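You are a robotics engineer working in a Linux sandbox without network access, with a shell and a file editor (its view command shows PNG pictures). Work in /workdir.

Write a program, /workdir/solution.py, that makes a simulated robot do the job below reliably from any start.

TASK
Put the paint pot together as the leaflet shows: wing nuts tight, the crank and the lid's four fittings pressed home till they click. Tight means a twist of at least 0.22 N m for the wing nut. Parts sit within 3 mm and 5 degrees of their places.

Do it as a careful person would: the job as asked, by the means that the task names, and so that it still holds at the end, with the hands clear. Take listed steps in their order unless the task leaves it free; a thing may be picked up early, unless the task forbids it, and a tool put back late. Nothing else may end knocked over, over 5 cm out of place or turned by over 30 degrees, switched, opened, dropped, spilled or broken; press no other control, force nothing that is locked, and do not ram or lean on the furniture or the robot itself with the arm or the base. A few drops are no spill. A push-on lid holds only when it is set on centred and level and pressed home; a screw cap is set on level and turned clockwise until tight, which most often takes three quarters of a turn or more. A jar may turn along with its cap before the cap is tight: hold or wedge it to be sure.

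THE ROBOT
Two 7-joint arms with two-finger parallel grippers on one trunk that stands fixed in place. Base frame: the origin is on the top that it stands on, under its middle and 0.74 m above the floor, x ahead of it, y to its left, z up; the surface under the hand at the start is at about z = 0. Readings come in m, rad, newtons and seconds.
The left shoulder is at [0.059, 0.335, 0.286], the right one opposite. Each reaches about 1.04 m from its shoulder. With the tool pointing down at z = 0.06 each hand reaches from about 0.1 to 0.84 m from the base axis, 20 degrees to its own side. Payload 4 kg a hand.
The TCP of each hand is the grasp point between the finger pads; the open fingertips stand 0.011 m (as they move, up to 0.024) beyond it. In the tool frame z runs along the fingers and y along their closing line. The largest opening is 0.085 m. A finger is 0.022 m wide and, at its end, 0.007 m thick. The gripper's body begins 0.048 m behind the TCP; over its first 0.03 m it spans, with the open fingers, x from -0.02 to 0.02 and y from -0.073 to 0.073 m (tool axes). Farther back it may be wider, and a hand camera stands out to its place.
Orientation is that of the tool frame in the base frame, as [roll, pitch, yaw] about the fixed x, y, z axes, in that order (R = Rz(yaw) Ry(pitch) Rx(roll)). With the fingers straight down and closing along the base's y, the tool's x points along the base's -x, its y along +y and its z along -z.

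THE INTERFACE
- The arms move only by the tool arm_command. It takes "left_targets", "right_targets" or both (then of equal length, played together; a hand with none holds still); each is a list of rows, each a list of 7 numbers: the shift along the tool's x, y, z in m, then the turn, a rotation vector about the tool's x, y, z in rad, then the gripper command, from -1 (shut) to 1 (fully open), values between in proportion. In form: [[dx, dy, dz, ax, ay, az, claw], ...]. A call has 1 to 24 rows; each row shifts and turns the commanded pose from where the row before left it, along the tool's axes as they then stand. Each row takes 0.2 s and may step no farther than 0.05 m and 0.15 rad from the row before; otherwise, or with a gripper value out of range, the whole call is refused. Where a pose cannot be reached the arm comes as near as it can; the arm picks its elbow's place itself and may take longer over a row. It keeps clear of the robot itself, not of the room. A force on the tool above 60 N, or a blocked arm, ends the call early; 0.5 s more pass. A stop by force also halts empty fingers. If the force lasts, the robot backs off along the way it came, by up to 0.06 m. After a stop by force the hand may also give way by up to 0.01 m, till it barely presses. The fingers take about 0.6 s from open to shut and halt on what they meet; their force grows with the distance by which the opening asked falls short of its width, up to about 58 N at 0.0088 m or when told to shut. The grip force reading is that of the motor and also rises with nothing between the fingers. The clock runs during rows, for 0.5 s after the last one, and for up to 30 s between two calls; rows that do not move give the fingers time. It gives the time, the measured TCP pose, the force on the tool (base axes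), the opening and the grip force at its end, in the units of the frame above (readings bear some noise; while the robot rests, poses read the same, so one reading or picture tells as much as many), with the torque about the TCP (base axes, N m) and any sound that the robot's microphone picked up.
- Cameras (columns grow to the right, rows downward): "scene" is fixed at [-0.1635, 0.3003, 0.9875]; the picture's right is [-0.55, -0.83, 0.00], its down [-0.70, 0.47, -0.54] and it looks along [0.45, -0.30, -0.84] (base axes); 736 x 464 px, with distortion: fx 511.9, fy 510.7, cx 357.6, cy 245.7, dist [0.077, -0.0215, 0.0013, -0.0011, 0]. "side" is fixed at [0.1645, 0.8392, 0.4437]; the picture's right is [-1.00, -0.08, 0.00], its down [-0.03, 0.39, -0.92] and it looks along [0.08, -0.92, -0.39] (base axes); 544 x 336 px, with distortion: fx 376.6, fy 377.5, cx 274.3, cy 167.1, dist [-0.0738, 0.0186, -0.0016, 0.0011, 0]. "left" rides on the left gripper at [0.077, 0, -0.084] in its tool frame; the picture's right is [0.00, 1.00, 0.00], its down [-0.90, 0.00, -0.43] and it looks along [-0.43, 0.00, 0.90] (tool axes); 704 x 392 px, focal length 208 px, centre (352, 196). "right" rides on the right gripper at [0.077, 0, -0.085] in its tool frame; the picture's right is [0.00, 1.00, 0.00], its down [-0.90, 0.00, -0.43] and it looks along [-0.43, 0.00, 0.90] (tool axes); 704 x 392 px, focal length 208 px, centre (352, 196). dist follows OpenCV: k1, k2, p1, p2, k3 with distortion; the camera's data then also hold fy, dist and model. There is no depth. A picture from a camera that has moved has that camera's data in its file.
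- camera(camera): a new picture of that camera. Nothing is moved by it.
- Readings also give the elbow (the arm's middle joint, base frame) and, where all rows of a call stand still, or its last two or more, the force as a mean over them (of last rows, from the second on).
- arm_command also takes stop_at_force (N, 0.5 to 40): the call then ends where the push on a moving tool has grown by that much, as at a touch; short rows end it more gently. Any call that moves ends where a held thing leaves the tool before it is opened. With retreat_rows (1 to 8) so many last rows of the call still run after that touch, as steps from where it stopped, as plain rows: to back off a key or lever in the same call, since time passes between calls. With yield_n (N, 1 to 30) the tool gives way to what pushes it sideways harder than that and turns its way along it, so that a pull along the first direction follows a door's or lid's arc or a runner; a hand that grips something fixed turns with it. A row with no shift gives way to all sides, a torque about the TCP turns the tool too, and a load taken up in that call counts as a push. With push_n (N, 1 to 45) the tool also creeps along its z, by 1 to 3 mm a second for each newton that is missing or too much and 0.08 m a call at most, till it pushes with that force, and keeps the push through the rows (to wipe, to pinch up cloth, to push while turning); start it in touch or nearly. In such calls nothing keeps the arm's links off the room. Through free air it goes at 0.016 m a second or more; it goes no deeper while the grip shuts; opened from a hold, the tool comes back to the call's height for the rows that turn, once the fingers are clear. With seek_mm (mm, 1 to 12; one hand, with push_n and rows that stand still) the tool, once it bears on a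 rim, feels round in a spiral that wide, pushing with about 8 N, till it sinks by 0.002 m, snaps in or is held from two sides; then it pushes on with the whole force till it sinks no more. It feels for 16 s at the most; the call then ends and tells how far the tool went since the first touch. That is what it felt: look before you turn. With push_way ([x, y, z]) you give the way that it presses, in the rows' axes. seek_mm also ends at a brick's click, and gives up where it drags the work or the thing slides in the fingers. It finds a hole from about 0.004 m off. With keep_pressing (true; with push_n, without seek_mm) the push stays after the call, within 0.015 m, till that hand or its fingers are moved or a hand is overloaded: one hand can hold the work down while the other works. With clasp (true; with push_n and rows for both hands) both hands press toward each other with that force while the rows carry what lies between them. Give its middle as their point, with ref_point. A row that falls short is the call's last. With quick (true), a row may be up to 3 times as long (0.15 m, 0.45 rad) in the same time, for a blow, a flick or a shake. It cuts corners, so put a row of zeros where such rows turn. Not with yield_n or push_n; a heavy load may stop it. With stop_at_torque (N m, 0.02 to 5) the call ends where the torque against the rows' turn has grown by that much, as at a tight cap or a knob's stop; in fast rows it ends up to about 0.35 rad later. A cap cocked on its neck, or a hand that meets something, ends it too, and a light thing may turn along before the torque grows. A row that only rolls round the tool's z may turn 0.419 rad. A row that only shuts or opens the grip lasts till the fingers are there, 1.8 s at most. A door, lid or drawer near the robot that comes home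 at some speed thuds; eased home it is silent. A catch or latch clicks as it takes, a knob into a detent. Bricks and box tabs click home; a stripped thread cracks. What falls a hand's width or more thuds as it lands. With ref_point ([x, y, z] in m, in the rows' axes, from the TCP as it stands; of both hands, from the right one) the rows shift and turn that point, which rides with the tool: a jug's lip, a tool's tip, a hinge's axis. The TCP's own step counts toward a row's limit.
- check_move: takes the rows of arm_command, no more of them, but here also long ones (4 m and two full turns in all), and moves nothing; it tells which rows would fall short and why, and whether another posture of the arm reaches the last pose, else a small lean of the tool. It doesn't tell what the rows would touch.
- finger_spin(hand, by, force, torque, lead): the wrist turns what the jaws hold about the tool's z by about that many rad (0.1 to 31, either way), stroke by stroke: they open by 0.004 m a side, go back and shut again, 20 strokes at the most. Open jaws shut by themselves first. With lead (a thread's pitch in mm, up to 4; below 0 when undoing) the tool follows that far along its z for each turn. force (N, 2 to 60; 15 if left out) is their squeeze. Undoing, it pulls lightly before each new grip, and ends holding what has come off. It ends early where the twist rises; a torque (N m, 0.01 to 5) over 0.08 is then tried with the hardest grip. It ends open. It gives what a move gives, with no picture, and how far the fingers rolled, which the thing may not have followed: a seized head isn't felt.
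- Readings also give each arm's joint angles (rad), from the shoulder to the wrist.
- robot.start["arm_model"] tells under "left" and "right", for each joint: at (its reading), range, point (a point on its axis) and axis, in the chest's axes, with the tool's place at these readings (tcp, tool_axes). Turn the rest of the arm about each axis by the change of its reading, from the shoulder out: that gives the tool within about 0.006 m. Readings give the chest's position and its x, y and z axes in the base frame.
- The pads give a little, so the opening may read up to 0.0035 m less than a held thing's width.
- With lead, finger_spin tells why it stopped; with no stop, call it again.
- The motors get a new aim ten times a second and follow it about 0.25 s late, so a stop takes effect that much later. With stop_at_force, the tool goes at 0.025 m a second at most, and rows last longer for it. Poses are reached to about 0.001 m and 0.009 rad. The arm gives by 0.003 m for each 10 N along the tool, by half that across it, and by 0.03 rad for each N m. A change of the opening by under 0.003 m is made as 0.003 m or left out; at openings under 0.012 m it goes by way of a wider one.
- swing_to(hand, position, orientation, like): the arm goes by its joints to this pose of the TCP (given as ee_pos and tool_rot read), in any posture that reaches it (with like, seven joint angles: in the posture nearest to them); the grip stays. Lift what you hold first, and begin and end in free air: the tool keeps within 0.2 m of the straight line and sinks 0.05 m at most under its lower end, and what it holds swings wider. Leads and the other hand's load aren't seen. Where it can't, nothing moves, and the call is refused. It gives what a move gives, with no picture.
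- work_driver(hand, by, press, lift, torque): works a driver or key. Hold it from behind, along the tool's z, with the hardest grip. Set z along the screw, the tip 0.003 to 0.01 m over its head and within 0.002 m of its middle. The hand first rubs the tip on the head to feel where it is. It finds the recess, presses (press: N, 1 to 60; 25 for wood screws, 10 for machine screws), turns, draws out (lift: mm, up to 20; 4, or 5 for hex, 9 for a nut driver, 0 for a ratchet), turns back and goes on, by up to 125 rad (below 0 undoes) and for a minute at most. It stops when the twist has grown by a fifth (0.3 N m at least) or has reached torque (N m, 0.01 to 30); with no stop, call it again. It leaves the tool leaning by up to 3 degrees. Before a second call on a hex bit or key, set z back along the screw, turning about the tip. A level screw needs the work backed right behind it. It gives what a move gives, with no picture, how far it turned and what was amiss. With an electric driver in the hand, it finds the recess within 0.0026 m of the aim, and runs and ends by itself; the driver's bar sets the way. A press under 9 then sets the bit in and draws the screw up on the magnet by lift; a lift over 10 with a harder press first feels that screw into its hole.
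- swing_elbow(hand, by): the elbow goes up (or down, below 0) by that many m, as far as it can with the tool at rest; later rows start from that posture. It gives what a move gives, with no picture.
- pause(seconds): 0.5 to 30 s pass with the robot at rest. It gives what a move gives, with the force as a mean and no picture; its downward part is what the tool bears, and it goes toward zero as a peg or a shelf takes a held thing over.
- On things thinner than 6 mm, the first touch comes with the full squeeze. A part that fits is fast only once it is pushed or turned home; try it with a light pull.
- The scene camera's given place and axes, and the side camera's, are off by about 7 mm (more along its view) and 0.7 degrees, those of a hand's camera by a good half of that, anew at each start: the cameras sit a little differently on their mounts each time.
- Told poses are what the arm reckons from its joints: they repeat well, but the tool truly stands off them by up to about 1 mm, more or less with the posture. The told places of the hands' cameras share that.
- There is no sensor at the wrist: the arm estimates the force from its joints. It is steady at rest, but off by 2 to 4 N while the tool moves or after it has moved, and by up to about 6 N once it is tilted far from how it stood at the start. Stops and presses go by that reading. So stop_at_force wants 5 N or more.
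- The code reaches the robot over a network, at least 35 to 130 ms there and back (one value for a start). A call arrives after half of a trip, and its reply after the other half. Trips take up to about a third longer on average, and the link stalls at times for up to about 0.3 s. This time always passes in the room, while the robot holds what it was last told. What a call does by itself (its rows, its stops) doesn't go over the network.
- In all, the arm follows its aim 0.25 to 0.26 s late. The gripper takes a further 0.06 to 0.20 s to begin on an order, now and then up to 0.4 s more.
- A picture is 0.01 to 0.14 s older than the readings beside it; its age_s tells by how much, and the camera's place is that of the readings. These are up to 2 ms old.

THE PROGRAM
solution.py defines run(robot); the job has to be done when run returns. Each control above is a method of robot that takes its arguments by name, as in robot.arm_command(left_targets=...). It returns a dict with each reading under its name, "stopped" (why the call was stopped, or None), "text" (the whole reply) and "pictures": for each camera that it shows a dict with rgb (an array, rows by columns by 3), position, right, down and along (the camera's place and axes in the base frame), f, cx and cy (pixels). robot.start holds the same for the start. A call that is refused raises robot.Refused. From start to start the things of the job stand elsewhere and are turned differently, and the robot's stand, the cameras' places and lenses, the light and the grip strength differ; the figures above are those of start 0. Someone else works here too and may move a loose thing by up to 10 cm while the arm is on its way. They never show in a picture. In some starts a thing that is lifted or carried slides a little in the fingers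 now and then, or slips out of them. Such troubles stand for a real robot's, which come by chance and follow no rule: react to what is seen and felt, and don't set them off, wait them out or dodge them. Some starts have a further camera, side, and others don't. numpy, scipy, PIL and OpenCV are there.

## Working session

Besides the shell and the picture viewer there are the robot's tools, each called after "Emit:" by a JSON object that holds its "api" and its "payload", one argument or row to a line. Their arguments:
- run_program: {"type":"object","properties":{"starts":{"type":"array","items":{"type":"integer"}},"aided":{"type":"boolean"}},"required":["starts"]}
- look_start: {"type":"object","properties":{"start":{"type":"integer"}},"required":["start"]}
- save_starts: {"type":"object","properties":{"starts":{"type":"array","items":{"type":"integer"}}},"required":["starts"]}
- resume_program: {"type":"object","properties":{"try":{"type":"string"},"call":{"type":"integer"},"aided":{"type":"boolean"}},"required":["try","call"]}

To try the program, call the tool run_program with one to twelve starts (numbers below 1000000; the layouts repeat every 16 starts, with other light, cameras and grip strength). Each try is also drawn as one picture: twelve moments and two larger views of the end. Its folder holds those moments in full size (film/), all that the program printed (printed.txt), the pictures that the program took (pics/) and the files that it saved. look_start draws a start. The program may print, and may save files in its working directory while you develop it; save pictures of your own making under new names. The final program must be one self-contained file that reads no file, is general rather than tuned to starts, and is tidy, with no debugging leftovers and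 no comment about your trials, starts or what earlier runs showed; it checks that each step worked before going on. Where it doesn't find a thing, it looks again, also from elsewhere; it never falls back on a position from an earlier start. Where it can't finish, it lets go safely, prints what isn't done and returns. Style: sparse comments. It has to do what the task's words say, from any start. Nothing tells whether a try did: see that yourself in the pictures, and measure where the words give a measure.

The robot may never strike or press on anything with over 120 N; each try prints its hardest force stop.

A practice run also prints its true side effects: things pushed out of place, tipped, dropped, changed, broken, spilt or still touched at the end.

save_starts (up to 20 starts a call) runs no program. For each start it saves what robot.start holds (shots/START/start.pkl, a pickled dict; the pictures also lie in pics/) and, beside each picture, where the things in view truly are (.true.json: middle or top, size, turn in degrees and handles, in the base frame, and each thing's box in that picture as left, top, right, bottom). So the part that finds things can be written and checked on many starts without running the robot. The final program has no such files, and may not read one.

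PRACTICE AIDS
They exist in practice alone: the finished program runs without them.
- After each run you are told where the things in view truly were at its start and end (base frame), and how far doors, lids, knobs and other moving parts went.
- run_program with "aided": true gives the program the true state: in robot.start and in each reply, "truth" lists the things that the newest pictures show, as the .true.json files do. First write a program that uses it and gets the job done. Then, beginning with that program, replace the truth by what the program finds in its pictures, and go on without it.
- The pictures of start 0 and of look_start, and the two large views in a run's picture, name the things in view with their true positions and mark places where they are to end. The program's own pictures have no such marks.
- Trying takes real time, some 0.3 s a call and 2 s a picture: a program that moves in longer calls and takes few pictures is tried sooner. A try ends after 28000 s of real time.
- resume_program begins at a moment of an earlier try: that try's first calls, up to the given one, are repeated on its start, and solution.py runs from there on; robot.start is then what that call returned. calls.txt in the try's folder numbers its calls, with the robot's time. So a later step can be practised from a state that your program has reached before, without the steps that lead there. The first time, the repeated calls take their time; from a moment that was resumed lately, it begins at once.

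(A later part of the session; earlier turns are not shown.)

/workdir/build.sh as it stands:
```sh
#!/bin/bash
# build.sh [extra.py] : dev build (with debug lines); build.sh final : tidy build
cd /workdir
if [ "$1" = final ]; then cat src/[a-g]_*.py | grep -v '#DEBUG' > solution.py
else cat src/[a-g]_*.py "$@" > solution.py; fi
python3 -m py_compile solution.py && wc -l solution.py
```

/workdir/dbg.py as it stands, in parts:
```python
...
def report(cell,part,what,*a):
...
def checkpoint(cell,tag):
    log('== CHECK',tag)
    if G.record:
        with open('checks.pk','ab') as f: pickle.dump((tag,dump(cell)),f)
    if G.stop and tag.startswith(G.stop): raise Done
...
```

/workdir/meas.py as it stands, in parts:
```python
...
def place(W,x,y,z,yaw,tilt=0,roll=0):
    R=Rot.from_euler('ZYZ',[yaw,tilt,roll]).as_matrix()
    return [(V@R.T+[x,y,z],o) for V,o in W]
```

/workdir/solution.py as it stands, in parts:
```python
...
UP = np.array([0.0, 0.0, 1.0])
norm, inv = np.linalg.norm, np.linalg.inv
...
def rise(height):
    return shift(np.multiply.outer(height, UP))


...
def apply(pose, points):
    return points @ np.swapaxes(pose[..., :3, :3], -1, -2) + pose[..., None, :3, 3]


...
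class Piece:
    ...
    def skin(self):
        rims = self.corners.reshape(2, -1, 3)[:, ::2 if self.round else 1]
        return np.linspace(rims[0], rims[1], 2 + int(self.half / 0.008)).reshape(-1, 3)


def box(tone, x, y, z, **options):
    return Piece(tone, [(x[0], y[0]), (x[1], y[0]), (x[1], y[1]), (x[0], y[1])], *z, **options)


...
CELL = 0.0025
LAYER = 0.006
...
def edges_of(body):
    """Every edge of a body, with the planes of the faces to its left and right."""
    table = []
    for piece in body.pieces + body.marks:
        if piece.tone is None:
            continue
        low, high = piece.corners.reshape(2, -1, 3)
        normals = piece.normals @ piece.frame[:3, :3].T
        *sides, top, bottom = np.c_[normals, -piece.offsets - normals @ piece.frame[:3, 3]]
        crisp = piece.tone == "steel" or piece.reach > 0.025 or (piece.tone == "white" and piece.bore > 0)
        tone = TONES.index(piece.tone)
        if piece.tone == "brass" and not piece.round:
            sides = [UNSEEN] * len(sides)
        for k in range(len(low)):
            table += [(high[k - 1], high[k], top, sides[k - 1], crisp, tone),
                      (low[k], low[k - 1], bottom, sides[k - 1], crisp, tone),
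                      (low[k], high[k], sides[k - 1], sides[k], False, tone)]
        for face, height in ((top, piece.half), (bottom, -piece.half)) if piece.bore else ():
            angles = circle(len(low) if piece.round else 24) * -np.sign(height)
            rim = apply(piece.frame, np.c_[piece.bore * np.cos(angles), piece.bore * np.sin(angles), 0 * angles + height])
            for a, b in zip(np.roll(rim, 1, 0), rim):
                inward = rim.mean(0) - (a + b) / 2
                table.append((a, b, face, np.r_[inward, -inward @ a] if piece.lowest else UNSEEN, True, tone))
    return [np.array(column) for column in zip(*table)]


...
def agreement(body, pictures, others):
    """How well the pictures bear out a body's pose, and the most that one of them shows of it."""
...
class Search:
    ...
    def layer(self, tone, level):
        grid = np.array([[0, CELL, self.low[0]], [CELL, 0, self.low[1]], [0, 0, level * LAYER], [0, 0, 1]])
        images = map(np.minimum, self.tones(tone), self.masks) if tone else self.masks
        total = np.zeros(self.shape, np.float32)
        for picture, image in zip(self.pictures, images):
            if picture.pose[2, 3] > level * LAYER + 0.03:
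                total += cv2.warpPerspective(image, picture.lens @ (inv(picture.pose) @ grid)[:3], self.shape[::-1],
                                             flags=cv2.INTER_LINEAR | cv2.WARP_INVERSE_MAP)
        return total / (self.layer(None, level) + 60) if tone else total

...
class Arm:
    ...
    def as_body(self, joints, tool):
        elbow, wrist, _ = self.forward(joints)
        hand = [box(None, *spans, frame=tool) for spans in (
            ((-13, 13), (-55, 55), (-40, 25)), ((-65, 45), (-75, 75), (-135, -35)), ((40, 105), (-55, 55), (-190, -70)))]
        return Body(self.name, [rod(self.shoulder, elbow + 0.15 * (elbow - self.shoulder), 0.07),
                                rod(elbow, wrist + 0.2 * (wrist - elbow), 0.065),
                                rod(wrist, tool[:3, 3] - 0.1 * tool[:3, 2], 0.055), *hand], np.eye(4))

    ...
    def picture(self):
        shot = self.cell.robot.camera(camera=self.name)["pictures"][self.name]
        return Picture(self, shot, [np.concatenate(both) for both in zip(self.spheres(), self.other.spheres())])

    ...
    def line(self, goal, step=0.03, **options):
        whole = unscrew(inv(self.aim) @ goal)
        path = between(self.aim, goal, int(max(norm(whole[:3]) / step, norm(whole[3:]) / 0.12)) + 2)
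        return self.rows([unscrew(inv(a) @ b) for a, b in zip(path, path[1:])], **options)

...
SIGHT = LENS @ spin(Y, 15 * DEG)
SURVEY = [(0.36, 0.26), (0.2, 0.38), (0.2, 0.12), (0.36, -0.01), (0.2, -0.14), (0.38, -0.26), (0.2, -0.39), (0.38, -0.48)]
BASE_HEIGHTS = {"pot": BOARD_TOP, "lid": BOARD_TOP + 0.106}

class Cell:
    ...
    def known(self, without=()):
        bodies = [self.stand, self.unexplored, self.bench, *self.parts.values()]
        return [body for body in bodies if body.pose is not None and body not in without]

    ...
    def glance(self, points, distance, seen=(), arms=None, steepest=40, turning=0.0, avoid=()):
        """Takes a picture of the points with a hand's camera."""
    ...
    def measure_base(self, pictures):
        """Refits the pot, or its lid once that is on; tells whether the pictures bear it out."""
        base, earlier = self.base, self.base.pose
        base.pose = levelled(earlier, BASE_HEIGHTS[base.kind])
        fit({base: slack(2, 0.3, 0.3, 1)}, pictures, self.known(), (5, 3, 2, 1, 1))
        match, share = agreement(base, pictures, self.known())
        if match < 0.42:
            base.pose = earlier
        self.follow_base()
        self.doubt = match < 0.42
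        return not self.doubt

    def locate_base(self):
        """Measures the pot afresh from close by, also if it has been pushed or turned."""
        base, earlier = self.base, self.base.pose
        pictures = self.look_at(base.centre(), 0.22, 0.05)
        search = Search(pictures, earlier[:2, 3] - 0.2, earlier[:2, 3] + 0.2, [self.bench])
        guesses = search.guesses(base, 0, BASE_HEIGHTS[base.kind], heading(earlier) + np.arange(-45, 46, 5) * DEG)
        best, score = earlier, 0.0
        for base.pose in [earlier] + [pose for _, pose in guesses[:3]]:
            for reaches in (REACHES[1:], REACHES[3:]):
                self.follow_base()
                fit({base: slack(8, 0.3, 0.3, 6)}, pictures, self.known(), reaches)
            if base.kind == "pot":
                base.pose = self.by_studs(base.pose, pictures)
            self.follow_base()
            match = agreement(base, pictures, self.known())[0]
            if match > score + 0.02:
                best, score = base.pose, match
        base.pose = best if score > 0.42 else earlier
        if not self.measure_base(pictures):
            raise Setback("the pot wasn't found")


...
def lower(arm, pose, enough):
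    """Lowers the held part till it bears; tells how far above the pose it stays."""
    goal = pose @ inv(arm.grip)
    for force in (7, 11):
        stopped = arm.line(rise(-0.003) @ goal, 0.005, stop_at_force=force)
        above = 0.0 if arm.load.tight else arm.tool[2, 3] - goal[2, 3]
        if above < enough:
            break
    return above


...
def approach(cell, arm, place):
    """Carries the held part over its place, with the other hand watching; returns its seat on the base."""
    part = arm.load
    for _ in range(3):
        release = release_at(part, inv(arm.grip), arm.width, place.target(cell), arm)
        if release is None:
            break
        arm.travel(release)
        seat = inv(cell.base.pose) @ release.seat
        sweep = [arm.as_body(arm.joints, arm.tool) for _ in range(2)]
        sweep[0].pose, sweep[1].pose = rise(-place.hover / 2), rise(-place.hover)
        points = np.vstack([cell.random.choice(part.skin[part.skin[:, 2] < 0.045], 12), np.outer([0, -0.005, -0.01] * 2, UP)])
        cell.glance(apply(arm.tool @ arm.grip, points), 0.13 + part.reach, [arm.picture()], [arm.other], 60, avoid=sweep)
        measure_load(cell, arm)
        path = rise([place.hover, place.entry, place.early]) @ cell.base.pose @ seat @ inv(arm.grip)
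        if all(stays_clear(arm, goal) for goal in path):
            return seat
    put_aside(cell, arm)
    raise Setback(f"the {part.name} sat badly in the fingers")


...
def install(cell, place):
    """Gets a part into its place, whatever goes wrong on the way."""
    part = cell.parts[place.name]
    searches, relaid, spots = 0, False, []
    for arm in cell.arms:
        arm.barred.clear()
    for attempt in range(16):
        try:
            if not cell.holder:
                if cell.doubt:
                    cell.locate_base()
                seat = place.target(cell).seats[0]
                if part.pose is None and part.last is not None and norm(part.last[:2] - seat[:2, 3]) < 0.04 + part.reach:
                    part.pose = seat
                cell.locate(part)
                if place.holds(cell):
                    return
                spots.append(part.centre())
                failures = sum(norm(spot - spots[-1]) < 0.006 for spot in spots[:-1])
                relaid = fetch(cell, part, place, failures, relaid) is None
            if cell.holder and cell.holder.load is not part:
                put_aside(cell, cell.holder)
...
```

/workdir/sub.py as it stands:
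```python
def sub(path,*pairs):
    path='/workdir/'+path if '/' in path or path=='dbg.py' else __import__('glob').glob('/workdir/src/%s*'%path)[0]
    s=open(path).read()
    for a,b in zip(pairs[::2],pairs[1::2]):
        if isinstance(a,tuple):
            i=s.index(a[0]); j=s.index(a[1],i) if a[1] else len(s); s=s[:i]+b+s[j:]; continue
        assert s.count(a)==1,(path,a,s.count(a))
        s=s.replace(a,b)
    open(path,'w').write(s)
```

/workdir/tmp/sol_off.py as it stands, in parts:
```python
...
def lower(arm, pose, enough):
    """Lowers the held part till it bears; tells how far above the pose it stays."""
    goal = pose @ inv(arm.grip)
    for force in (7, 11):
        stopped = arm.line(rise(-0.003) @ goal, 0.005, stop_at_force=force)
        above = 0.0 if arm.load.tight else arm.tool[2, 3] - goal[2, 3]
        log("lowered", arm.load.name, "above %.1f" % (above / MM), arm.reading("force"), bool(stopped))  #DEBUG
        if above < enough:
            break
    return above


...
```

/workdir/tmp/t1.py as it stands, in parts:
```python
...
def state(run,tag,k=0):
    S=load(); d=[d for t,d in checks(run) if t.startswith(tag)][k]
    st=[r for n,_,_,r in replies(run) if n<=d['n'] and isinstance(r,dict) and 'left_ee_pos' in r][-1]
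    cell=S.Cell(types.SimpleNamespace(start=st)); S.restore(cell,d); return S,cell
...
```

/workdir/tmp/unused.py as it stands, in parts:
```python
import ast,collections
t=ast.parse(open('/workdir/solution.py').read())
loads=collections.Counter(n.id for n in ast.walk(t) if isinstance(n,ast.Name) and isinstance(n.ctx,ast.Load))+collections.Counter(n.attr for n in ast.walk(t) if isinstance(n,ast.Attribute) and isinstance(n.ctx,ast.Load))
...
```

```bash
cd /workdir; cat > tmp/e1.py <<'E'
import sys; sys.path.insert(0,'/workdir')
from sub import sub
sub('c_vis','''            rim = apply(piece.frame, np.c_[piece.bore * np.cos(angles), piece.bore * np.sin(angles), 0 * angles + height])
''','''            rim = apply(piece.frame @ rise(height), piece.bore * np.c_[np.cos(angles), np.sin(angles), 0 * angles])
''',
'''        total = np.zeros(self.shape, np.float32)
        for i, j, level in np.round(points / [CELL, CELL, LAYER]).astype(int).tolist():
            total[max(-i, 0):max(self.shape[0] - i, 0), max(-j, 0):max(self.shape[1] - j, 0)] += self.layer(tone, level)[
                max(i, 0):max(self.shape[0] + i, 0), max(j, 0):max(self.shape[1] + j, 0)]
''','''        def overlap(offsets):
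            return tuple(slice(max(k, 0), max(size + k, 0)) for k, size in zip(offsets, self.shape))

        total = np.zeros(self.shape, np.float32)
        for i, j, level in np.round(points / [CELL, CELL, LAYER]).astype(int).tolist():
            total[overlap((-i, -j))] += self.layer(tone, level)[overlap((i, j))]
''')
sub('d_arm','''        hand = [box(None, *spans, frame=tool) for spans in (
            ((-13, 13), (-55, 55), (-40, 25)), ((-65, 45), (-75, 75), (-135, -35)), ((40, 105), (-55, 55), (-190, -70)))]
''','''        hand = [box(None, (-13, 13), (-55, 55), (-40, 25), frame=tool),
                box(None, (-65, 45), (-75, 75), (-135, -35), frame=tool),
                box(None, (40, 105), (-55, 55), (-190, -70), frame=tool)]
''')
sub('e_cell','''(0.36, -0.01), (0.2, -0.14), (0.38''','''(0.36, -0.01),
          (0.2, -0.14), (0.38''',
'''        match, share = agreement(base, pictures, self.known())
        report(self, base, "base", match, share)  #DEBUG''','''        match = agreement(base, pictures, self.known())[0]
        report(self, base, "base", match)  #DEBUG''')
sub('f_hand','''        points = np.vstack([cell.random.choice(part.skin[part.skin[:, 2] < 0.045], 12), np.outer([0, -0.005, -0.01] * 2, UP)])
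        cell.glance(apply(arm.tool @ arm.grip, points), 0.13 + part.reach, [arm.picture()], [arm.other], 60, avoid=sweep)
''','''        foot = cell.random.choice(part.skin[part.skin[:, 2] < 0.045], 12)
        points = apply(arm.tool @ arm.grip, np.vstack([foot, np.outer([0, -0.005, -0.01] * 2, UP)]))
        cell.glance(points, 0.13 + part.reach, [arm.picture()], [arm.other], 60, avoid=sweep)
''',
'''                if part.pose is None and part.last is not None and norm(part.last[:2] - seat[:2, 3]) < 0.04 + part.reach:
''','''                dropped = part.pose is None and part.last is not None
                if dropped and norm(part.last[:2] - seat[:2, 3]) < 0.04 + part.reach:
''',
'''        stopped = arm.line(rise(-0.003) @ goal, 0.005, stop_at_force=force)''','''        arm.line(rise(-0.003) @ goal, 0.005, stop_at_force=force)''',
'''bool(stopped))  #DEBUG''','''bool(arm.cell.state["stopped"]))  #DEBUG''',
'''    for attempt in range(16):
        checkpoint(cell, f"{place.name} {attempt}")''','''    for _ in range(16):
        checkpoint(cell, f"{place.name} {_}")''')
E
python3 tmp/e1.py; ./build.sh final; awk 'length>120{print FNR": "$0}' solution.py; python3 tmp/unused.py; cat tmp/dry.py | head -30; echo "G.stop=None; G.limit=4200; G.moans=30" > tmp/opt.py; ./build.sh dbg.py tmp/opt.py; rm -rf bak/src_ctx8a; cp -r src bak/src_ctx8a; timeout 500 python3 rp.py 029_start34 2>&1 | tail -5 | cut -c1-200
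```

```text
2118 solution.py
undefined set()
# dry run of solution.py against a purely kinematic fake robot
import sys,pickle,numpy as np; sys.path.insert(0,'/workdir')
import solution as S
from scipy.spatial.transform import Rotation as Rot
class Fake:
    class Refused(Exception): pass
    def __init__(s,start):
        s.start=start; s.st=dict(start); s.arm={n:S.Arm(None,n) for n in('left','right')}
    def put(s,h,q):
        a=s.arm[h]; T=a.forward(q)[2]; s.st=dict(s.st); s.st[h+'_joint angles']=list(q*a.signs); s.st[h+'_ee_pos']=list(T[:3,3]); s.st[h+'_tool_rot']=list(Rot.from_matrix(T[:3,:3]).as_euler('xyz')); s.st['stopped']=None
    def swing_to(s,hand,position,orientation,like):
        d=np.abs(np.array(like)-s.st[hand+'_joint angles']).max(); s.put(hand,np.array(like)*s.arm[hand].signs); s.st['t']=round(s.st['t']+0.5+3*d,1); return s.st
    def arm_command(s,left_targets=None,right_targets=None,**k):
        h='left' if left_targets else 'right'; a=s.arm[h]; q=np.array(s.st[h+'_joint angles'])*a.signs; T=a.forward(q)[2]
        for r in left_targets or right_targets:
            T=T@S.screw(np.array(r[:6]))
            for _ in range(4):
                F=a.forward(np.vstack([q,q+np.eye(7)*1e-5]))[2]; J=np.array([S.unscrew(S.inv(F[0])@f)/1e-5 for f in F[1:]]).T
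                q=q+J.T@np.linalg.solve(J@J.T+1e-6*np.eye(6),S.unscrew(S.inv(F[0])@T))
        if (np.abs(q)>S.LIMITS).any(): print('LIMIT',h,q.round(2))
        s.put(h,q); s.st[h+'_finger_gap']=(r[6]+1)/2*0.0853; s.st['t']=round(s.st['t']+0.5+0.2*len(left_targets or right_targets),1); return s.st
    def camera(s,camera): return {'pictures':{camera:None},'truth':[]}
    def finger_spin(s,**k): return s.st
    def pause(s,**k): return s.st
if __name__=='__main__':
    st=pickle.load(open(sys.argv[1],'rb'))
    if isinstance(st,dict): from tools import truth; st['truth']=truth(int(sys.argv[1].split('/')[1]))
    if isinstance(st,list): st=st[-1]['state']
    import os; os.chdir('/tmp')
    S.run(Fake(st))
2221 solution.py
 272   527  117 gripped washer 2 gap 22.0 of 22.0
 280   546  120 glance left cost 5.3 dist 0.26
 283   546  121 base lid [ 0.372 -0.046  0.136] 0.75 err [ 1.1 -0.2 -0.2] tilt 0/0
 283   546  121 held washer 2 [0.414 0.016 0.175] 0.74 [[0.75, 0.43], [0.74, 0.84]] slid [ 0.5 -0.9 -0.1  0.  -0.   0. ] err [ 0.5 -0.4  0.4] tilt 0/0
diverged at 284: swing_to ['hand', 'position', 'orientation', 'like'] vs recorded arm_command ['right_targets', 'stop_at_force']
```

Emit:
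{"api": "run_program", "payload": {
  "starts": [48,49,50,52,54,55,56,58,60,61,62,63],
  "aided": true
}}

```text
start 48: the program ran to its end; ended at 2039 s after 925 calls; force stops 0; side effects: none; picture: runs/034_start48/film.png
truly, at the start (base frame, m): pot liner middle [0.455, -0.345, 0.061], turned -90.0 degrees; paint stirrer middle [0.161, -0.068, 0.077], turned -130.0 degrees; lid gasket middle [0.3, -0.475, 0.025], turned -90.0 degrees; pot lid middle [0.43, 0.085, 0.04], turned -90.0 degrees; nylon washer middle [0.245, 0.005, 0.023], turned -90.0 degrees; nylon washer middle [0.245, 0.06, 0.023], turned -90.0 degrees; nylon washer middle [0.245, 0.115, 0.023], turned -90.0 degrees; wing nut middle [0.292, -0.316, 0.02], turned -177.0 degrees; wing nut middle [0.161, -0.249, 0.008], turned -161.0 degrees; wing nut middle [0.168, 0.13, 0.008], turned -146.0 degrees; pressure gauge middle [0.183, 0.186, 0.02], turned -109.0 degrees; relief valve middle [0.227, 0.278, 0.02], turned 128.0 degrees; air coupler middle [0.366, 0.355, 0.009], turned 57.0 degrees; pickup tube middle [0.455, -0.485, 0.072], turned -90.0 degrees; stirrer crank middle [0.486, 0.308, 0.021], turned 110.0 degrees; paint pot middle [0.37, -0.145, 0.078], turned -90.0 degrees
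truly, at the end (base frame, m): pot liner middle [0.371, -0.145, 0.069], turned -87.0 degrees; paint stirrer middle [0.37, -0.144, 0.101], turned -177.0 degrees; lid gasket middle [0.371, -0.145, 0.115], turned -61.0 degrees; pot lid middle [0.37, -0.144, 0.136], turned -90.0 degrees; nylon washer middle [0.294, -0.144, 0.126], turned -82.0 degrees; nylon washer middle [0.414, -0.206, 0.126], turned -158.0 degrees; nylon washer middle [0.414, -0.082, 0.126], turned -42.0 degrees; wing nut middle [0.414, -0.207, 0.138], turned -53.0 degrees; wing nut middle [0.414, -0.082, 0.138], turned -52.0 degrees; wing nut middle [0.294, -0.145, 0.138], turned -178.0 degrees; pressure gauge middle [0.416, -0.144, 0.142], turned -91.0 degrees; relief valve middle [0.334, -0.119, 0.141], turned 148.0 degrees; air coupler middle [0.347, -0.184, 0.143], turned 39.0 degrees; pickup tube middle [0.369, -0.1, 0.104], turned -29.0 degrees; stirrer crank middle [0.371, -0.161, 0.188], turned -89.0 degrees
347 nut 1: the nut 1 slipped out of the fingers
steps done 16 t 2038.7 cpu 159

start 49: the program ran to its end; ended at 2369 s after 1044 calls; force stops 0; side effects: none; picture: runs/034_start49/film.png
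truly, at the start (base frame, m): pot liner middle [0.472, -0.363, 0.061], turned 71.0 degrees; paint stirrer middle [0.495, -0.576, 0.089], turned 143.0 degrees; lid gasket middle [0.3, -0.475, 0.025], turned -90.0 degrees; pot lid middle [0.43, 0.085, 0.04], turned -90.0 degrees; nylon washer middle [0.245, 0.005, 0.023], turned -90.0 degrees; nylon washer middle [0.245, 0.06, 0.023], turned -90.0 degrees; nylon washer middle [0.245, 0.115, 0.023], turned -90.0 degrees; wing nut middle [0.232, -0.181, 0.02], turned -147.0 degrees; wing nut middle [0.231, 0.299, 0.02], turned -67.0 degrees; wing nut middle [0.183, 0.187, 0.008], turned -56.0 degrees; pressure gauge middle [0.423, 0.301, 0.032], turned -148.0 degrees; relief valve middle [0.425, 0.202, 0.02], turned -45.0 degrees; air coupler middle [0.327, 0.29, 0.021], turned 150.0 degrees; pickup tube middle [0.455, -0.485, 0.072], turned -90.0 degrees; stirrer crank middle [0.294, 0.239, 0.021], turned 103.0 degrees; leaflet middle [0.652, -0.145, 0.145], turned -90.0 degrees
truly, at the end (base frame, m): pot liner middle [0.371, -0.145, 0.069], turned 77.0 degrees; paint stirrer middle [0.371, -0.146, 0.101], turned -57.0 degrees; lid gasket middle [0.37, -0.146, 0.115], turned -60.0 degrees; pot lid middle [0.371, -0.146, 0.136], turned -90.0 degrees; nylon washer middle [0.414, -0.209, 0.126], turned -5.0 degrees; nylon washer middle [0.415, -0.084, 0.126], turned -72.0 degrees; nylon washer middle [0.295, -0.145, 0.126], turned -73.0 degrees; wing nut middle [0.414, -0.208, 0.138], turned -61.0 degrees; wing nut middle [0.414, -0.083, 0.138], turned -45.0 degrees; wing nut middle [0.294, -0.145, 0.138], turned -3.0 degrees; pressure gauge middle [0.417, -0.147, 0.142], turned -90.0 degrees; relief valve middle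 [0.334, -0.122, 0.141], turned -171.0 degrees; air coupler middle [0.347, -0.186, 0.143], turned 82.0 degrees; pickup tube middle [0.369, -0.102, 0.104], turned -85.0 degrees; stirrer crank middle [0.371, -0.163, 0.188], turned -90.0 degrees
steps done 16 t 2368.9 cpu 334

start 50: the program ran to its end; ended at 3644 s after 1522 calls; force stops 0; side effects: none; picture: runs/034_start50/film.png
truly, at the start (base frame, m): pot liner middle [0.4, -0.223, 0.061], turned -173.0 degrees; paint stirrer middle [0.232, -0.175, 0.089], turned -78.0 degrees; lid gasket middle [0.3, -0.375, 0.025], turned -90.0 degrees; pot lid middle [0.43, 0.185, 0.04], turned -90.0 degrees; nylon washer middle [0.245, 0.105, 0.023], turned -90.0 degrees; nylon washer middle [0.245, 0.16, 0.023], turned -90.0 degrees; nylon washer middle [0.245, 0.215, 0.023], turned -90.0 degrees; wing nut middle [0.17, -0.073, 0.008], turned 102.0 degrees; wing nut middle [0.236, -0.06, 0.02], turned -168.0 degrees; wing nut middle [0.266, 0.258, 0.02], turned -92.0 degrees; pressure gauge middle [0.245, 0.416, 0.032], turned 112.0 degrees; relief valve middle [0.492, 0.408, 0.02], turned 12.0 degrees; air coupler middle [0.281, 0.083, 0.021], turned 135.0 degrees; pickup tube middle [0.455, -0.385, 0.072], turned -90.0 degrees; stirrer crank middle [0.208, 0.262, 0.019], turned 35.0 degrees; paint pot middle [0.37, -0.045, 0.078], turned -90.0 degrees
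truly, at the end (base frame, m): pot liner middle [0.371, -0.046, 0.069], turned -137.0 degrees; paint stirrer middle [0.37, -0.045, 0.101], turned -68.0 degrees; lid gasket middle [0.37, -0.045, 0.115], turned 30.0 degrees; pot lid middle [0.371, -0.045, 0.137], turned -91.0 degrees; nylon washer middle [0.414, -0.107, 0.125], turned 124.0 degrees; nylon washer middle [0.415, 0.017, 0.127], turned -108.0 degrees; nylon washer middle [0.414, -0.107, 0.129], turned 161.0 degrees; wing nut middle [0.415, 0.017, 0.14], turned -17.0 degrees; wing nut middle [0.295, -0.044, 0.14], turned -136.0 degrees; wing nut middle [0.414, -0.107, 0.142], turned -113.0 degrees; pressure gauge middle [0.245, 0.416, 0.032], turned 112.0 degrees; relief valve middle [0.492, 0.41, 0.02], turned 88.0 degrees; air coupler middle [0.275, 0.08, 0.021], turned -158.0 degrees; pickup tube middle [0.455, -0.385, 0.072], turned -90.0 degrees; stirrer crank middle [0.208, 0.262, 0.019], turned 34.0 degrees
152 gasket: no view of the place
487 washer 3: no grasp reaches the washer 3
569 washer 3: no grasp reaches the washer 3
579 washer 3: no grasp reaches the washer 3
686 washer 3: the washer 3 isn't where it was
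713 washer 3: the washer 3 isn't where it was
steps done 9 t 3644.2 cpu 873

start 52: the program ran to its end; ended at 2106 s after 997 calls; force stops 0; side effects: none; picture: runs/034_start52/film.png
truly, at the start (base frame, m): pot liner middle [0.455, -0.345, 0.061], turned -90.0 degrees; paint stirrer middle [0.161, -0.027, 0.077], turned -67.0 degrees; lid gasket middle [0.3, -0.475, 0.025], turned -90.0 degrees; pot lid middle [0.43, 0.085, 0.04], turned -90.0 degrees; nylon washer middle [0.245, 0.005, 0.023], turned -90.0 degrees; nylon washer middle [0.245, 0.06, 0.023], turned -90.0 degrees; nylon washer middle [0.245, 0.115, 0.023], turned -90.0 degrees; wing nut middle [0.399, 0.284, 0.02], turned -8.0 degrees; wing nut middle [0.191, 0.056, 0.01], turned -176.0 degrees; wing nut middle [0.243, -0.199, 0.02], turned -31.0 degrees; pressure gauge middle [0.232, 0.229, 0.032], turned 146.0 degrees; relief valve middle [0.503, 0.288, 0.02], turned -115.0 degrees; air coupler middle [0.202, 0.177, 0.021], turned -166.0 degrees; pickup tube middle [0.455, -0.485, 0.072], turned -90.0 degrees; stirrer crank middle [0.292, 0.316, 0.021], turned -118.0 degrees; paint pot middle [0.37, -0.145, 0.078], turned -90.0 degrees
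truly, at the end (base frame, m): pot liner middle [0.371, -0.146, 0.069], turned -88.0 degrees; paint stirrer middle [0.371, -0.147, 0.101], turned -70.0 degrees; lid gasket middle [0.371, -0.146, 0.115], turned -59.0 degrees; pot lid middle [0.371, -0.147, 0.136], turned -90.0 degrees; nylon washer middle [0.295, -0.146, 0.126], turned -123.0 degrees; nylon washer middle [0.415, -0.084, 0.126], turned -69.0 degrees; nylon washer middle [0.414, -0.208, 0.126], turned -26.0 degrees; wing nut middle [0.295, -0.145, 0.138], turned -61.0 degrees; wing nut middle [0.414, -0.083, 0.138], turned -170.0 degrees; wing nut middle [0.414, -0.208, 0.138], turned 167.0 degrees; pressure gauge middle [0.417, -0.147, 0.142], turned -91.0 degrees; relief valve middle [0.335, -0.122, 0.141], turned 170.0 degrees; air coupler middle [0.348, -0.186, 0.143], turned 71.0 degrees; pickup tube middle [0.37, -0.103, 0.104], turned -61.0 degrees; stirrer crank middle [0.372, -0.164, 0.188], turned -89.0 degrees
steps done 16 t 2106.2 cpu 171

start 54: the program ran to its end; ended at 2420 s after 1097 calls; force stops 0; side effects: none; picture: runs/034_start54/film.png
truly, at the start (base frame, m): pot liner middle [0.381, -0.266, 0.061], turned 100.0 degrees; paint stirrer middle [0.219, -0.094, 0.089], turned 94.0 degrees; lid gasket middle [0.3, -0.425, 0.025], turned -90.0 degrees; pot lid middle [0.43, 0.135, 0.04], turned -90.0 degrees; nylon washer middle [0.245, 0.055, 0.023], turned -90.0 degrees; nylon washer middle [0.245, 0.11, 0.023], turned -90.0 degrees; nylon washer middle [0.245, 0.165, 0.023], turned -90.0 degrees; wing nut middle [0.289, 0.35, 0.02], turned 41.0 degrees; wing nut middle [0.388, 0.332, 0.02], turned 25.0 degrees; wing nut middle [0.304, 0.285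, 0.02], turned -160.0 degrees; pressure gauge middle [0.146, 0.108, 0.02], turned 67.0 degrees; relief valve middle [0.445, 0.261, 0.02], turned 70.0 degrees; air coupler middle [0.484, 0.379, 0.021], turned 147.0 degrees; pickup tube middle [0.455, -0.435, 0.072], turned -90.0 degrees; stirrer crank middle [0.233, 0.228, 0.021], turned -38.0 degrees; paint pot middle [0.37, -0.095, 0.078], turned -90.0 degrees
truly, at the end (base frame, m): pot liner middle [0.37, -0.094, 0.069], turned 101.0 degrees; paint stirrer middle [0.37, -0.094, 0.101], turned 77.0 degrees; lid gasket middle [0.37, -0.095, 0.115], turned -73.0 degrees; pot lid middle [0.371, -0.095, 0.136], turned -90.0 degrees; nylon washer middle [0.414, -0.033, 0.126], turned -26.0 degrees; nylon washer middle [0.415, -0.157, 0.126], turned -135.0 degrees; nylon washer middle [0.295, -0.096, 0.126], turned -89.0 degrees; wing nut middle [0.414, -0.033, 0.138], turned 45.0 degrees; wing nut middle [0.294, -0.095, 0.138], turned -39.0 degrees; wing nut middle [0.414, -0.157, 0.138], turned -178.0 degrees; pressure gauge middle [0.417, -0.095, 0.142], turned -90.0 degrees; relief valve middle [0.334, -0.071, 0.141], turned -90.0 degrees; air coupler middle [0.348, -0.135, 0.143], turned -26.0 degrees; pickup tube middle [0.369, -0.051, 0.104], turned -19.0 degrees; stirrer crank middle [0.37, -0.111, 0.188], turned -90.0 degrees
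820 valve: the valve slipped out of the fingers
980 crank: the crank slipped out of the fingers
steps done 16 t 2419.8 cpu 234

start 55: the program ran to its end; ended at 2412 s after 1134 calls; force stops 0; side effects: none; picture: runs/034_start55/film.png
truly, at the start (base frame, m): pot liner middle [0.209, -0.2, 0.061], turned 2.0 degrees; paint stirrer middle [0.221, -0.075, 0.089], turned -134.0 degrees; lid gasket middle [0.3, -0.375, 0.025], turned -90.0 degrees; pot lid middle [0.43, 0.185, 0.04], turned -90.0 degrees; nylon washer middle [0.245, 0.105, 0.023], turned -90.0 degrees; nylon washer middle [0.245, 0.16, 0.023], turned -90.0 degrees; nylon washer middle [0.245, 0.215, 0.023], turned -90.0 degrees; wing nut middle [0.236, 0.369, 0.02], turned 88.0 degrees; wing nut middle [0.151, 0.036, 0.008], turned 50.0 degrees; wing nut middle [0.298, 0.145, 0.02], turned -77.0 degrees; pressure gauge middle [0.431, 0.432, 0.032], turned 5.0 degrees; relief valve middle [0.158, 0.292, 0.008], turned 78.0 degrees; air coupler middle [0.302, 0.238, 0.021], turned -162.0 degrees; pickup tube middle [0.455, -0.385, 0.072], turned -90.0 degrees; stirrer crank middle [0.155, 0.227, 0.009], turned 142.0 degrees; paint pot middle [0.37, -0.045, 0.078], turned -90.0 degrees
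truly, at the end (base frame, m): pot liner middle [0.37, -0.045, 0.069], turned 29.0 degrees; paint stirrer middle [0.37, -0.045, 0.101], turned -139.0 degrees; lid gasket middle [0.371, -0.045, 0.115], turned -12.0 degrees; pot lid middle [0.369, -0.045, 0.136], turned -90.0 degrees; nylon washer middle [0.294, -0.045, 0.126], turned -137.0 degrees; nylon washer middle [0.413, 0.017, 0.126], turned -130.0 degrees; nylon washer middle [0.413, -0.108, 0.126], turned -96.0 degrees; wing nut middle [0.414, 0.017, 0.138], turned -77.0 degrees; wing nut middle [0.294, -0.045, 0.138], turned -48.0 degrees; wing nut middle [0.414, -0.108, 0.138], turned 4.0 degrees; pressure gauge middle [0.415, -0.045, 0.142], turned -90.0 degrees; relief valve middle [0.333, -0.021, 0.141], turned -170.0 degrees; air coupler middle [0.346, -0.085, 0.143], turned -18.0 degrees; pickup tube middle [0.368, -0.001, 0.104], turned -16.0 degrees; stirrer crank middle [0.369, -0.062, 0.188], turned -91.0 degrees
164 gasket: the gasket slipped out of the fingers
206 gasket: the gasket slipped out of the fingers
228 gasket: the gasket has twisted in the fingers
235 the gasket slipped out of the fingers
598 nut 3: the nut 3 slipped out of the fingers
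884 valve: the valve slipped out of the fingers
steps done 16 t 2411.5 cpu 239

start 56: the program ran to its end; ended at 2157 s after 1009 calls; force stops 0; side effects: none; picture: runs/034_start56/film.png
truly, at the start (base frame, m): pot liner middle [0.463, -0.256, 0.061], turned -175.0 degrees; paint stirrer middle [0.215, -0.301, 0.089], turned -21.0 degrees; lid gasket middle [0.3, -0.425, 0.025], turned -90.0 degrees; pot lid middle [0.43, 0.135, 0.04], turned -90.0 degrees; nylon washer middle [0.245, 0.055, 0.023], turned -90.0 degrees; nylon washer middle [0.245, 0.11, 0.023], turned -90.0 degrees; nylon washer middle [0.245, 0.165, 0.023], turned -90.0 degrees; wing nut middle [0.226, 0.229, 0.02], turned 120.0 degrees; wing nut middle [0.505, -0.105, 0.02], turned -64.0 degrees; wing nut middle [0.176, 0.137, 0.008], turned -18.0 degrees; pressure gauge middle [0.446, 0.365, 0.032], turned 88.0 degrees; relief valve middle [0.302, 0.034, 0.02], turned 16.0 degrees; air coupler middle [0.503, 0.355, 0.021], turned -39.0 degrees; pickup tube middle [0.455, -0.435, 0.072], turned -90.0 degrees; stirrer crank middle [0.303, 0.228, 0.021], turned 50.0 degrees; paint pot middle [0.37, -0.095, 0.078], turned -90.0 degrees
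truly, at the end (base frame, m): pot liner middle [0.371, -0.094, 0.069], turned -174.0 degrees; paint stirrer middle [0.369, -0.095, 0.101], turned 31.0 degrees; lid gasket middle [0.37, -0.095, 0.115], turned -74.0 degrees; pot lid middle [0.37, -0.095, 0.136], turned -89.0 degrees; nylon washer middle [0.413, -0.032, 0.126], turned -51.0 degrees; nylon washer middle [0.294, -0.096, 0.126], turned -53.0 degrees; nylon washer middle [0.414, -0.157, 0.126], turned -172.0 degrees; wing nut middle [0.414, -0.157, 0.138], turned 75.0 degrees; wing nut middle [0.414, -0.033, 0.138], turned -39.0 degrees; wing nut middle [0.294, -0.095, 0.138], turned 18.0 degrees; pressure gauge middle [0.416, -0.094, 0.142], turned -90.0 degrees; relief valve middle [0.333, -0.071, 0.141], turned 153.0 degrees; air coupler middle [0.348, -0.135, 0.143], turned -146.0 degrees; pickup tube middle [0.368, -0.051, 0.104], turned -90.0 degrees; stirrer crank middle [0.37, -0.112, 0.188], turned -89.0 degrees
367 nut 1: the nut 1 slipped out of the fingers
steps done 16 t 2156.6 cpu 203

start 58: the program ran to its end; ended at 2075 s after 984 calls; force stops 0; side effects: none; picture: runs/034_start58/film.png
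truly, at the start (base frame, m): pot liner middle [0.434, -0.225, 0.061], turned -95.0 degrees; paint stirrer middle [0.23, -0.052, 0.089], turned -179.0 degrees; lid gasket middle [0.3, -0.375, 0.025], turned -90.0 degrees; pot lid middle [0.43, 0.185, 0.04], turned -90.0 degrees; nylon washer middle [0.245, 0.105, 0.023], turned -90.0 degrees; nylon washer middle [0.245, 0.16, 0.023], turned -90.0 degrees; nylon washer middle [0.244, 0.215, 0.023], turned -91.0 degrees; wing nut middle [0.205, 0.312, 0.019], turned -159.0 degrees; wing nut middle [0.257, 0.273, 0.02], turned 70.0 degrees; wing nut middle [0.222, 0.057, 0.02], turned 100.0 degrees; pressure gauge middle [0.152, 0.25, 0.02], turned -12.0 degrees; relief valve middle [0.167, 0.139, 0.008], turned 25.0 degrees; air coupler middle [0.274, 0.201, 0.021], turned -128.0 degrees; pickup tube middle [0.455, -0.385, 0.072], turned -90.0 degrees; stirrer crank middle [0.255, 0.39, 0.021], turned 14.0 degrees; paint pot middle [0.37, -0.045, 0.078], turned -90.0 degrees
truly, at the end (base frame, m): pot liner middle [0.37, -0.045, 0.069], turned -59.0 degrees; paint stirrer middle [0.37, -0.045, 0.101], turned -175.0 degrees; lid gasket middle [0.37, -0.045, 0.115], turned -28.0 degrees; pot lid middle [0.369, -0.044, 0.136], turned -91.0 degrees; nylon washer middle [0.294, -0.044, 0.126], turned -84.0 degrees; nylon washer middle [0.414, 0.017, 0.126], turned -139.0 degrees; nylon washer middle [0.412, -0.107, 0.126], turned -97.0 degrees; wing nut middle [0.413, -0.107, 0.138], turned 109.0 degrees; wing nut middle [0.414, 0.017, 0.138], turned -166.0 degrees; wing nut middle [0.294, -0.044, 0.138], turned 12.0 degrees; pressure gauge middle [0.415, -0.045, 0.142], turned -90.0 degrees; relief valve middle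 [0.333, -0.019, 0.141], turned 170.0 degrees; air coupler middle [0.346, -0.084, 0.143], turned -154.0 degrees; pickup tube middle [0.368, 0.0, 0.104], turned -30.0 degrees; stirrer crank middle [0.37, -0.062, 0.188], turned -91.0 degrees
steps done 16 t 2075.3 cpu 205

start 60: the program ran to its end; ended at 2324 s after 1080 calls; force stops 0; side effects: none; picture: runs/034_start60/film.png
truly, at the start (base frame, m): pot liner middle [0.459, -0.279, 0.061], turned 146.0 degrees; paint stirrer middle [0.17, -0.225, 0.077], turned 84.0 degrees; lid gasket middle [0.3, -0.375, 0.025], turned -90.0 degrees; pot lid middle [0.43, 0.185, 0.04], turned -90.0 degrees; nylon washer middle [0.245, 0.105, 0.023], turned -90.0 degrees; nylon washer middle [0.245, 0.16, 0.023], turned -90.0 degrees; nylon washer middle [0.245, 0.215, 0.023], turned -90.0 degrees; wing nut middle [0.17, 0.081, 0.008], turned 171.0 degrees; wing nut middle [0.182, 0.138, 0.008], turned -159.0 degrees; wing nut middle [0.182, 0.247, 0.008], turned -65.0 degrees; pressure gauge middle [0.479, 0.4, 0.032], turned -51.0 degrees; relief valve middle [0.311, 0.42, 0.02], turned -147.0 degrees; air coupler middle [0.275, 0.262, 0.021], turned -122.0 degrees; pickup tube middle [0.455, -0.385, 0.072], turned -90.0 degrees; stirrer crank middle [0.376, 0.389, 0.021], turned -22.0 degrees; paint pot middle [0.37, -0.045, 0.078], turned -90.0 degrees
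truly, at the end (base frame, m): pot liner middle [0.37, -0.046, 0.069], turned 175.0 degrees; lid gasket middle [0.37, -0.045, 0.115], turned -72.0 degrees; pot lid middle [0.37, -0.046, 0.136], turned -90.0 degrees; nylon washer middle [0.294, -0.046, 0.126], turned -62.0 degrees; nylon washer middle [0.413, -0.107, 0.126], turned -100.0 degrees; nylon washer middle [0.414, 0.016, 0.126], turned -104.0 degrees; wing nut middle [0.294, -0.045, 0.138], turned 90.0 degrees; wing nut middle [0.414, 0.017, 0.138], turned -38.0 degrees; wing nut middle [0.414, -0.107, 0.138], turned -41.0 degrees; pressure gauge middle [0.416, -0.046, 0.142], turned -93.0 degrees; relief valve middle [0.334, -0.021, 0.141], turned -147.0 degrees; air coupler middle [0.347, -0.086, 0.143], turned -14.0 degrees; pickup tube middle [0.369, -0.002, 0.104], turned -83.0 degrees; stirrer crank middle [0.37, -0.063, 0.188], turned -90.0 degrees
329 nut 1: the fingers missed the nut 1
406 turning the nut 1 was stopped: the grip shut on nothing
447 nut 2: the fingers missed the nut 2
983 the gauge doesn't point the right way
steps done 16 t 2324.3 cpu 230

start 61: the program ran to its end; ended at 2011 s after 930 calls; force stops 0; side effects: none; picture: runs/034_start61/film.png
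truly, at the start (base frame, m): pot liner middle [0.458, -0.266, 0.061], turned -119.0 degrees; paint stirrer middle [0.221, -0.042, 0.089], turned -63.0 degrees; lid gasket middle [0.3, -0.375, 0.025], turned -90.0 degrees; pot lid middle [0.43, 0.185, 0.04], turned -90.0 degrees; nylon washer middle [0.245, 0.105, 0.023], turned -90.0 degrees; nylon washer middle [0.245, 0.16, 0.023], turned -90.0 degrees; nylon washer middle [0.245, 0.215, 0.023], turned -90.0 degrees; wing nut middle [0.333, -0.186, 0.02], turned 81.0 degrees; wing nut middle [0.242, 0.057, 0.02], turned -6.0 degrees; wing nut middle [0.159, 0.219, 0.008], turned -100.0 degrees; pressure gauge middle [0.183, 0.144, 0.02], turned 9.0 degrees; relief valve middle [0.253, 0.41, 0.02], turned 121.0 degrees; air coupler middle [0.441, 0.425, 0.021], turned 30.0 degrees; pickup tube middle [0.455, -0.385, 0.072], turned -90.0 degrees; stirrer crank middle [0.158, 0.061, 0.009], turned -129.0 degrees; paint pot middle [0.37, -0.045, 0.078], turned -90.0 degrees
truly, at the end (base frame, m): pot liner middle [0.37, -0.044, 0.069], turned -95.0 degrees; paint stirrer middle [0.369, -0.044, 0.101], turned -57.0 degrees; lid gasket middle [0.37, -0.044, 0.115], turned -76.0 degrees; pot lid middle [0.369, -0.044, 0.136], turned -90.0 degrees; nylon washer middle [0.293, -0.045, 0.126], turned -108.0 degrees; nylon washer middle [0.413, 0.018, 0.126], turned -95.0 degrees; nylon washer middle [0.413, -0.106, 0.126], turned -115.0 degrees; wing nut middle [0.294, -0.045, 0.138], turned 64.0 degrees; wing nut middle [0.413, 0.018, 0.138], turned -32.0 degrees; wing nut middle [0.414, -0.107, 0.138], turned -164.0 degrees; pressure gauge middle [0.415, -0.044, 0.142], turned -90.0 degrees; relief valve middle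 [0.332, -0.02, 0.141], turned 146.0 degrees; air coupler middle [0.346, -0.084, 0.143], turned 159.0 degrees; pickup tube middle [0.367, 0.0, 0.104], turned -15.0 degrees; stirrer crank middle [0.369, -0.061, 0.188], turned -90.0 degrees
steps done 16 t 2010.5 cpu 167

start 62: the program ran to its end; ended at 2246 s after 1052 calls; force stops 0; side effects: none; picture: runs/034_start62/film.png
truly, at the start (base frame, m): pot liner middle [0.415, -0.315, 0.061], turned 109.0 degrees; paint stirrer middle [0.287, -0.277, 0.089], turned -172.0 degrees; lid gasket middle [0.25, -0.425, 0.025], turned -90.0 degrees; pot lid middle [0.38, 0.135, 0.04], turned -90.0 degrees; nylon washer middle [0.195, 0.055, 0.023], turned -90.0 degrees; nylon washer middle [0.195, 0.11, 0.023], turned -90.0 degrees; nylon washer middle [0.195, 0.165, 0.023], turned -90.0 degrees; wing nut middle [0.101, -0.051, 0.008], turned 104.0 degrees; wing nut middle [0.166, 0.345, 0.02], turned -56.0 degrees; wing nut middle [0.198, -0.077, 0.02], turned -79.0 degrees; pressure gauge middle [0.425, 0.404, 0.014], turned 9.0 degrees; relief valve middle [0.184, 0.289, 0.02], turned -107.0 degrees; air coupler middle [0.413, 0.325, 0.021], turned -114.0 degrees; pickup tube middle [0.405, -0.435, 0.072], turned -90.0 degrees; stirrer crank middle [0.358, 0.333, 0.021], turned -152.0 degrees; paint pot middle [0.32, -0.095, 0.078], turned -90.0 degrees
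truly, at the end (base frame, m): pot liner middle [0.321, -0.095, 0.069], turned 164.0 degrees; paint stirrer middle [0.321, -0.095, 0.101], turned -157.0 degrees; pot lid middle [0.321, -0.094, 0.136], turned -89.0 degrees; nylon washer middle [0.245, -0.096, 0.126], turned -171.0 degrees; nylon washer middle [0.365, -0.156, 0.126], turned 148.0 degrees; nylon washer middle [0.364, -0.033, 0.126], turned -148.0 degrees; wing nut middle [0.364, -0.032, 0.138], turned 50.0 degrees; wing nut middle [0.365, -0.157, 0.138], turned -168.0 degrees; wing nut middle [0.245, -0.095, 0.138], turned -38.0 degrees; pressure gauge middle [0.367, -0.094, 0.143], turned -90.0 degrees; relief valve middle [0.284, -0.07, 0.141], turned -54.0 degrees; air coupler middle [0.299, -0.135, 0.143], turned -52.0 degrees; pickup tube middle [0.319, -0.05, 0.104], turned -14.0 degrees; stirrer crank middle [0.356, 0.333, 0.021], turned -154.0 degrees
401 nut 2: the fingers missed the nut 2
489 nut 3: the nut 3 has twisted in the fingers
718 coupler: no free way for the left arm
727 coupler: the coupler sat badly in the fingers
824 valve: no free way for the right arm
867 valve: the valve slipped out of the fingers
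steps done 14 t 2245.5 cpu 233

start 63: the program ran to its end; ended at 2161 s after 975 calls; force stops 0; side effects: none; picture: runs/034_start63/film.png
truly, at the start (base frame, m): pot liner middle [0.42, -0.31, 0.061], turned 85.0 degrees; paint stirrer middle [0.223, -0.274, 0.089], turned 106.0 degrees; lid gasket middle [0.3, -0.475, 0.025], turned -90.0 degrees; pot lid middle [0.43, 0.085, 0.04], turned -90.0 degrees; nylon washer middle [0.245, 0.005, 0.023], turned -90.0 degrees; nylon washer middle [0.245, 0.06, 0.023], turned -90.0 degrees; nylon washer middle [0.245, 0.115, 0.023], turned -90.0 degrees; wing nut middle [0.257, -0.041, 0.02], turned -79.0 degrees; wing nut middle [0.184, 0.12, 0.009], turned 117.0 degrees; wing nut middle [0.414, 0.3, 0.02], turned -97.0 degrees; pressure gauge middle [0.124, 0.179, 0.02], turned 106.0 degrees; relief valve middle [0.283, 0.048, 0.02], turned 143.0 degrees; air coupler middle [0.471, 0.289, 0.021], turned -165.0 degrees; pickup tube middle [0.455, -0.485, 0.072], turned -90.0 degrees; stirrer crank middle [0.18, 0.036, 0.011], turned -48.0 degrees; paint pot middle [0.37, -0.145, 0.078], turned -90.0 degrees
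truly, at the end (base frame, m): pot liner middle [0.372, -0.144, 0.069], turned 23.0 degrees; paint stirrer middle [0.372, -0.145, 0.101], turned 80.0 degrees; lid gasket middle [0.371, -0.145, 0.115], turned -74.0 degrees; pot lid middle [0.371, -0.144, 0.136], turned -90.0 degrees; nylon washer middle [0.295, -0.146, 0.126], turned -137.0 degrees; nylon washer middle [0.414, -0.206, 0.126], turned -159.0 degrees; nylon washer middle [0.414, -0.082, 0.126], turned -127.0 degrees; wing nut middle [0.414, -0.207, 0.138], turned -176.0 degrees; wing nut middle [0.414, -0.083, 0.138], turned -53.0 degrees; wing nut middle [0.295, -0.145, 0.138], turned 64.0 degrees; pressure gauge middle [0.417, -0.144, 0.142], turned -89.0 degrees; relief valve middle [0.334, -0.12, 0.141], turned -169.0 degrees; air coupler middle [0.348, -0.184, 0.143], turned 73.0 degrees; pickup tube middle [0.369, -0.1, 0.104], turned -16.0 degrees; stirrer crank middle [0.372, -0.162, 0.188], turned -90.0 degrees
steps done 16 t 2160.8 cpu 186
```

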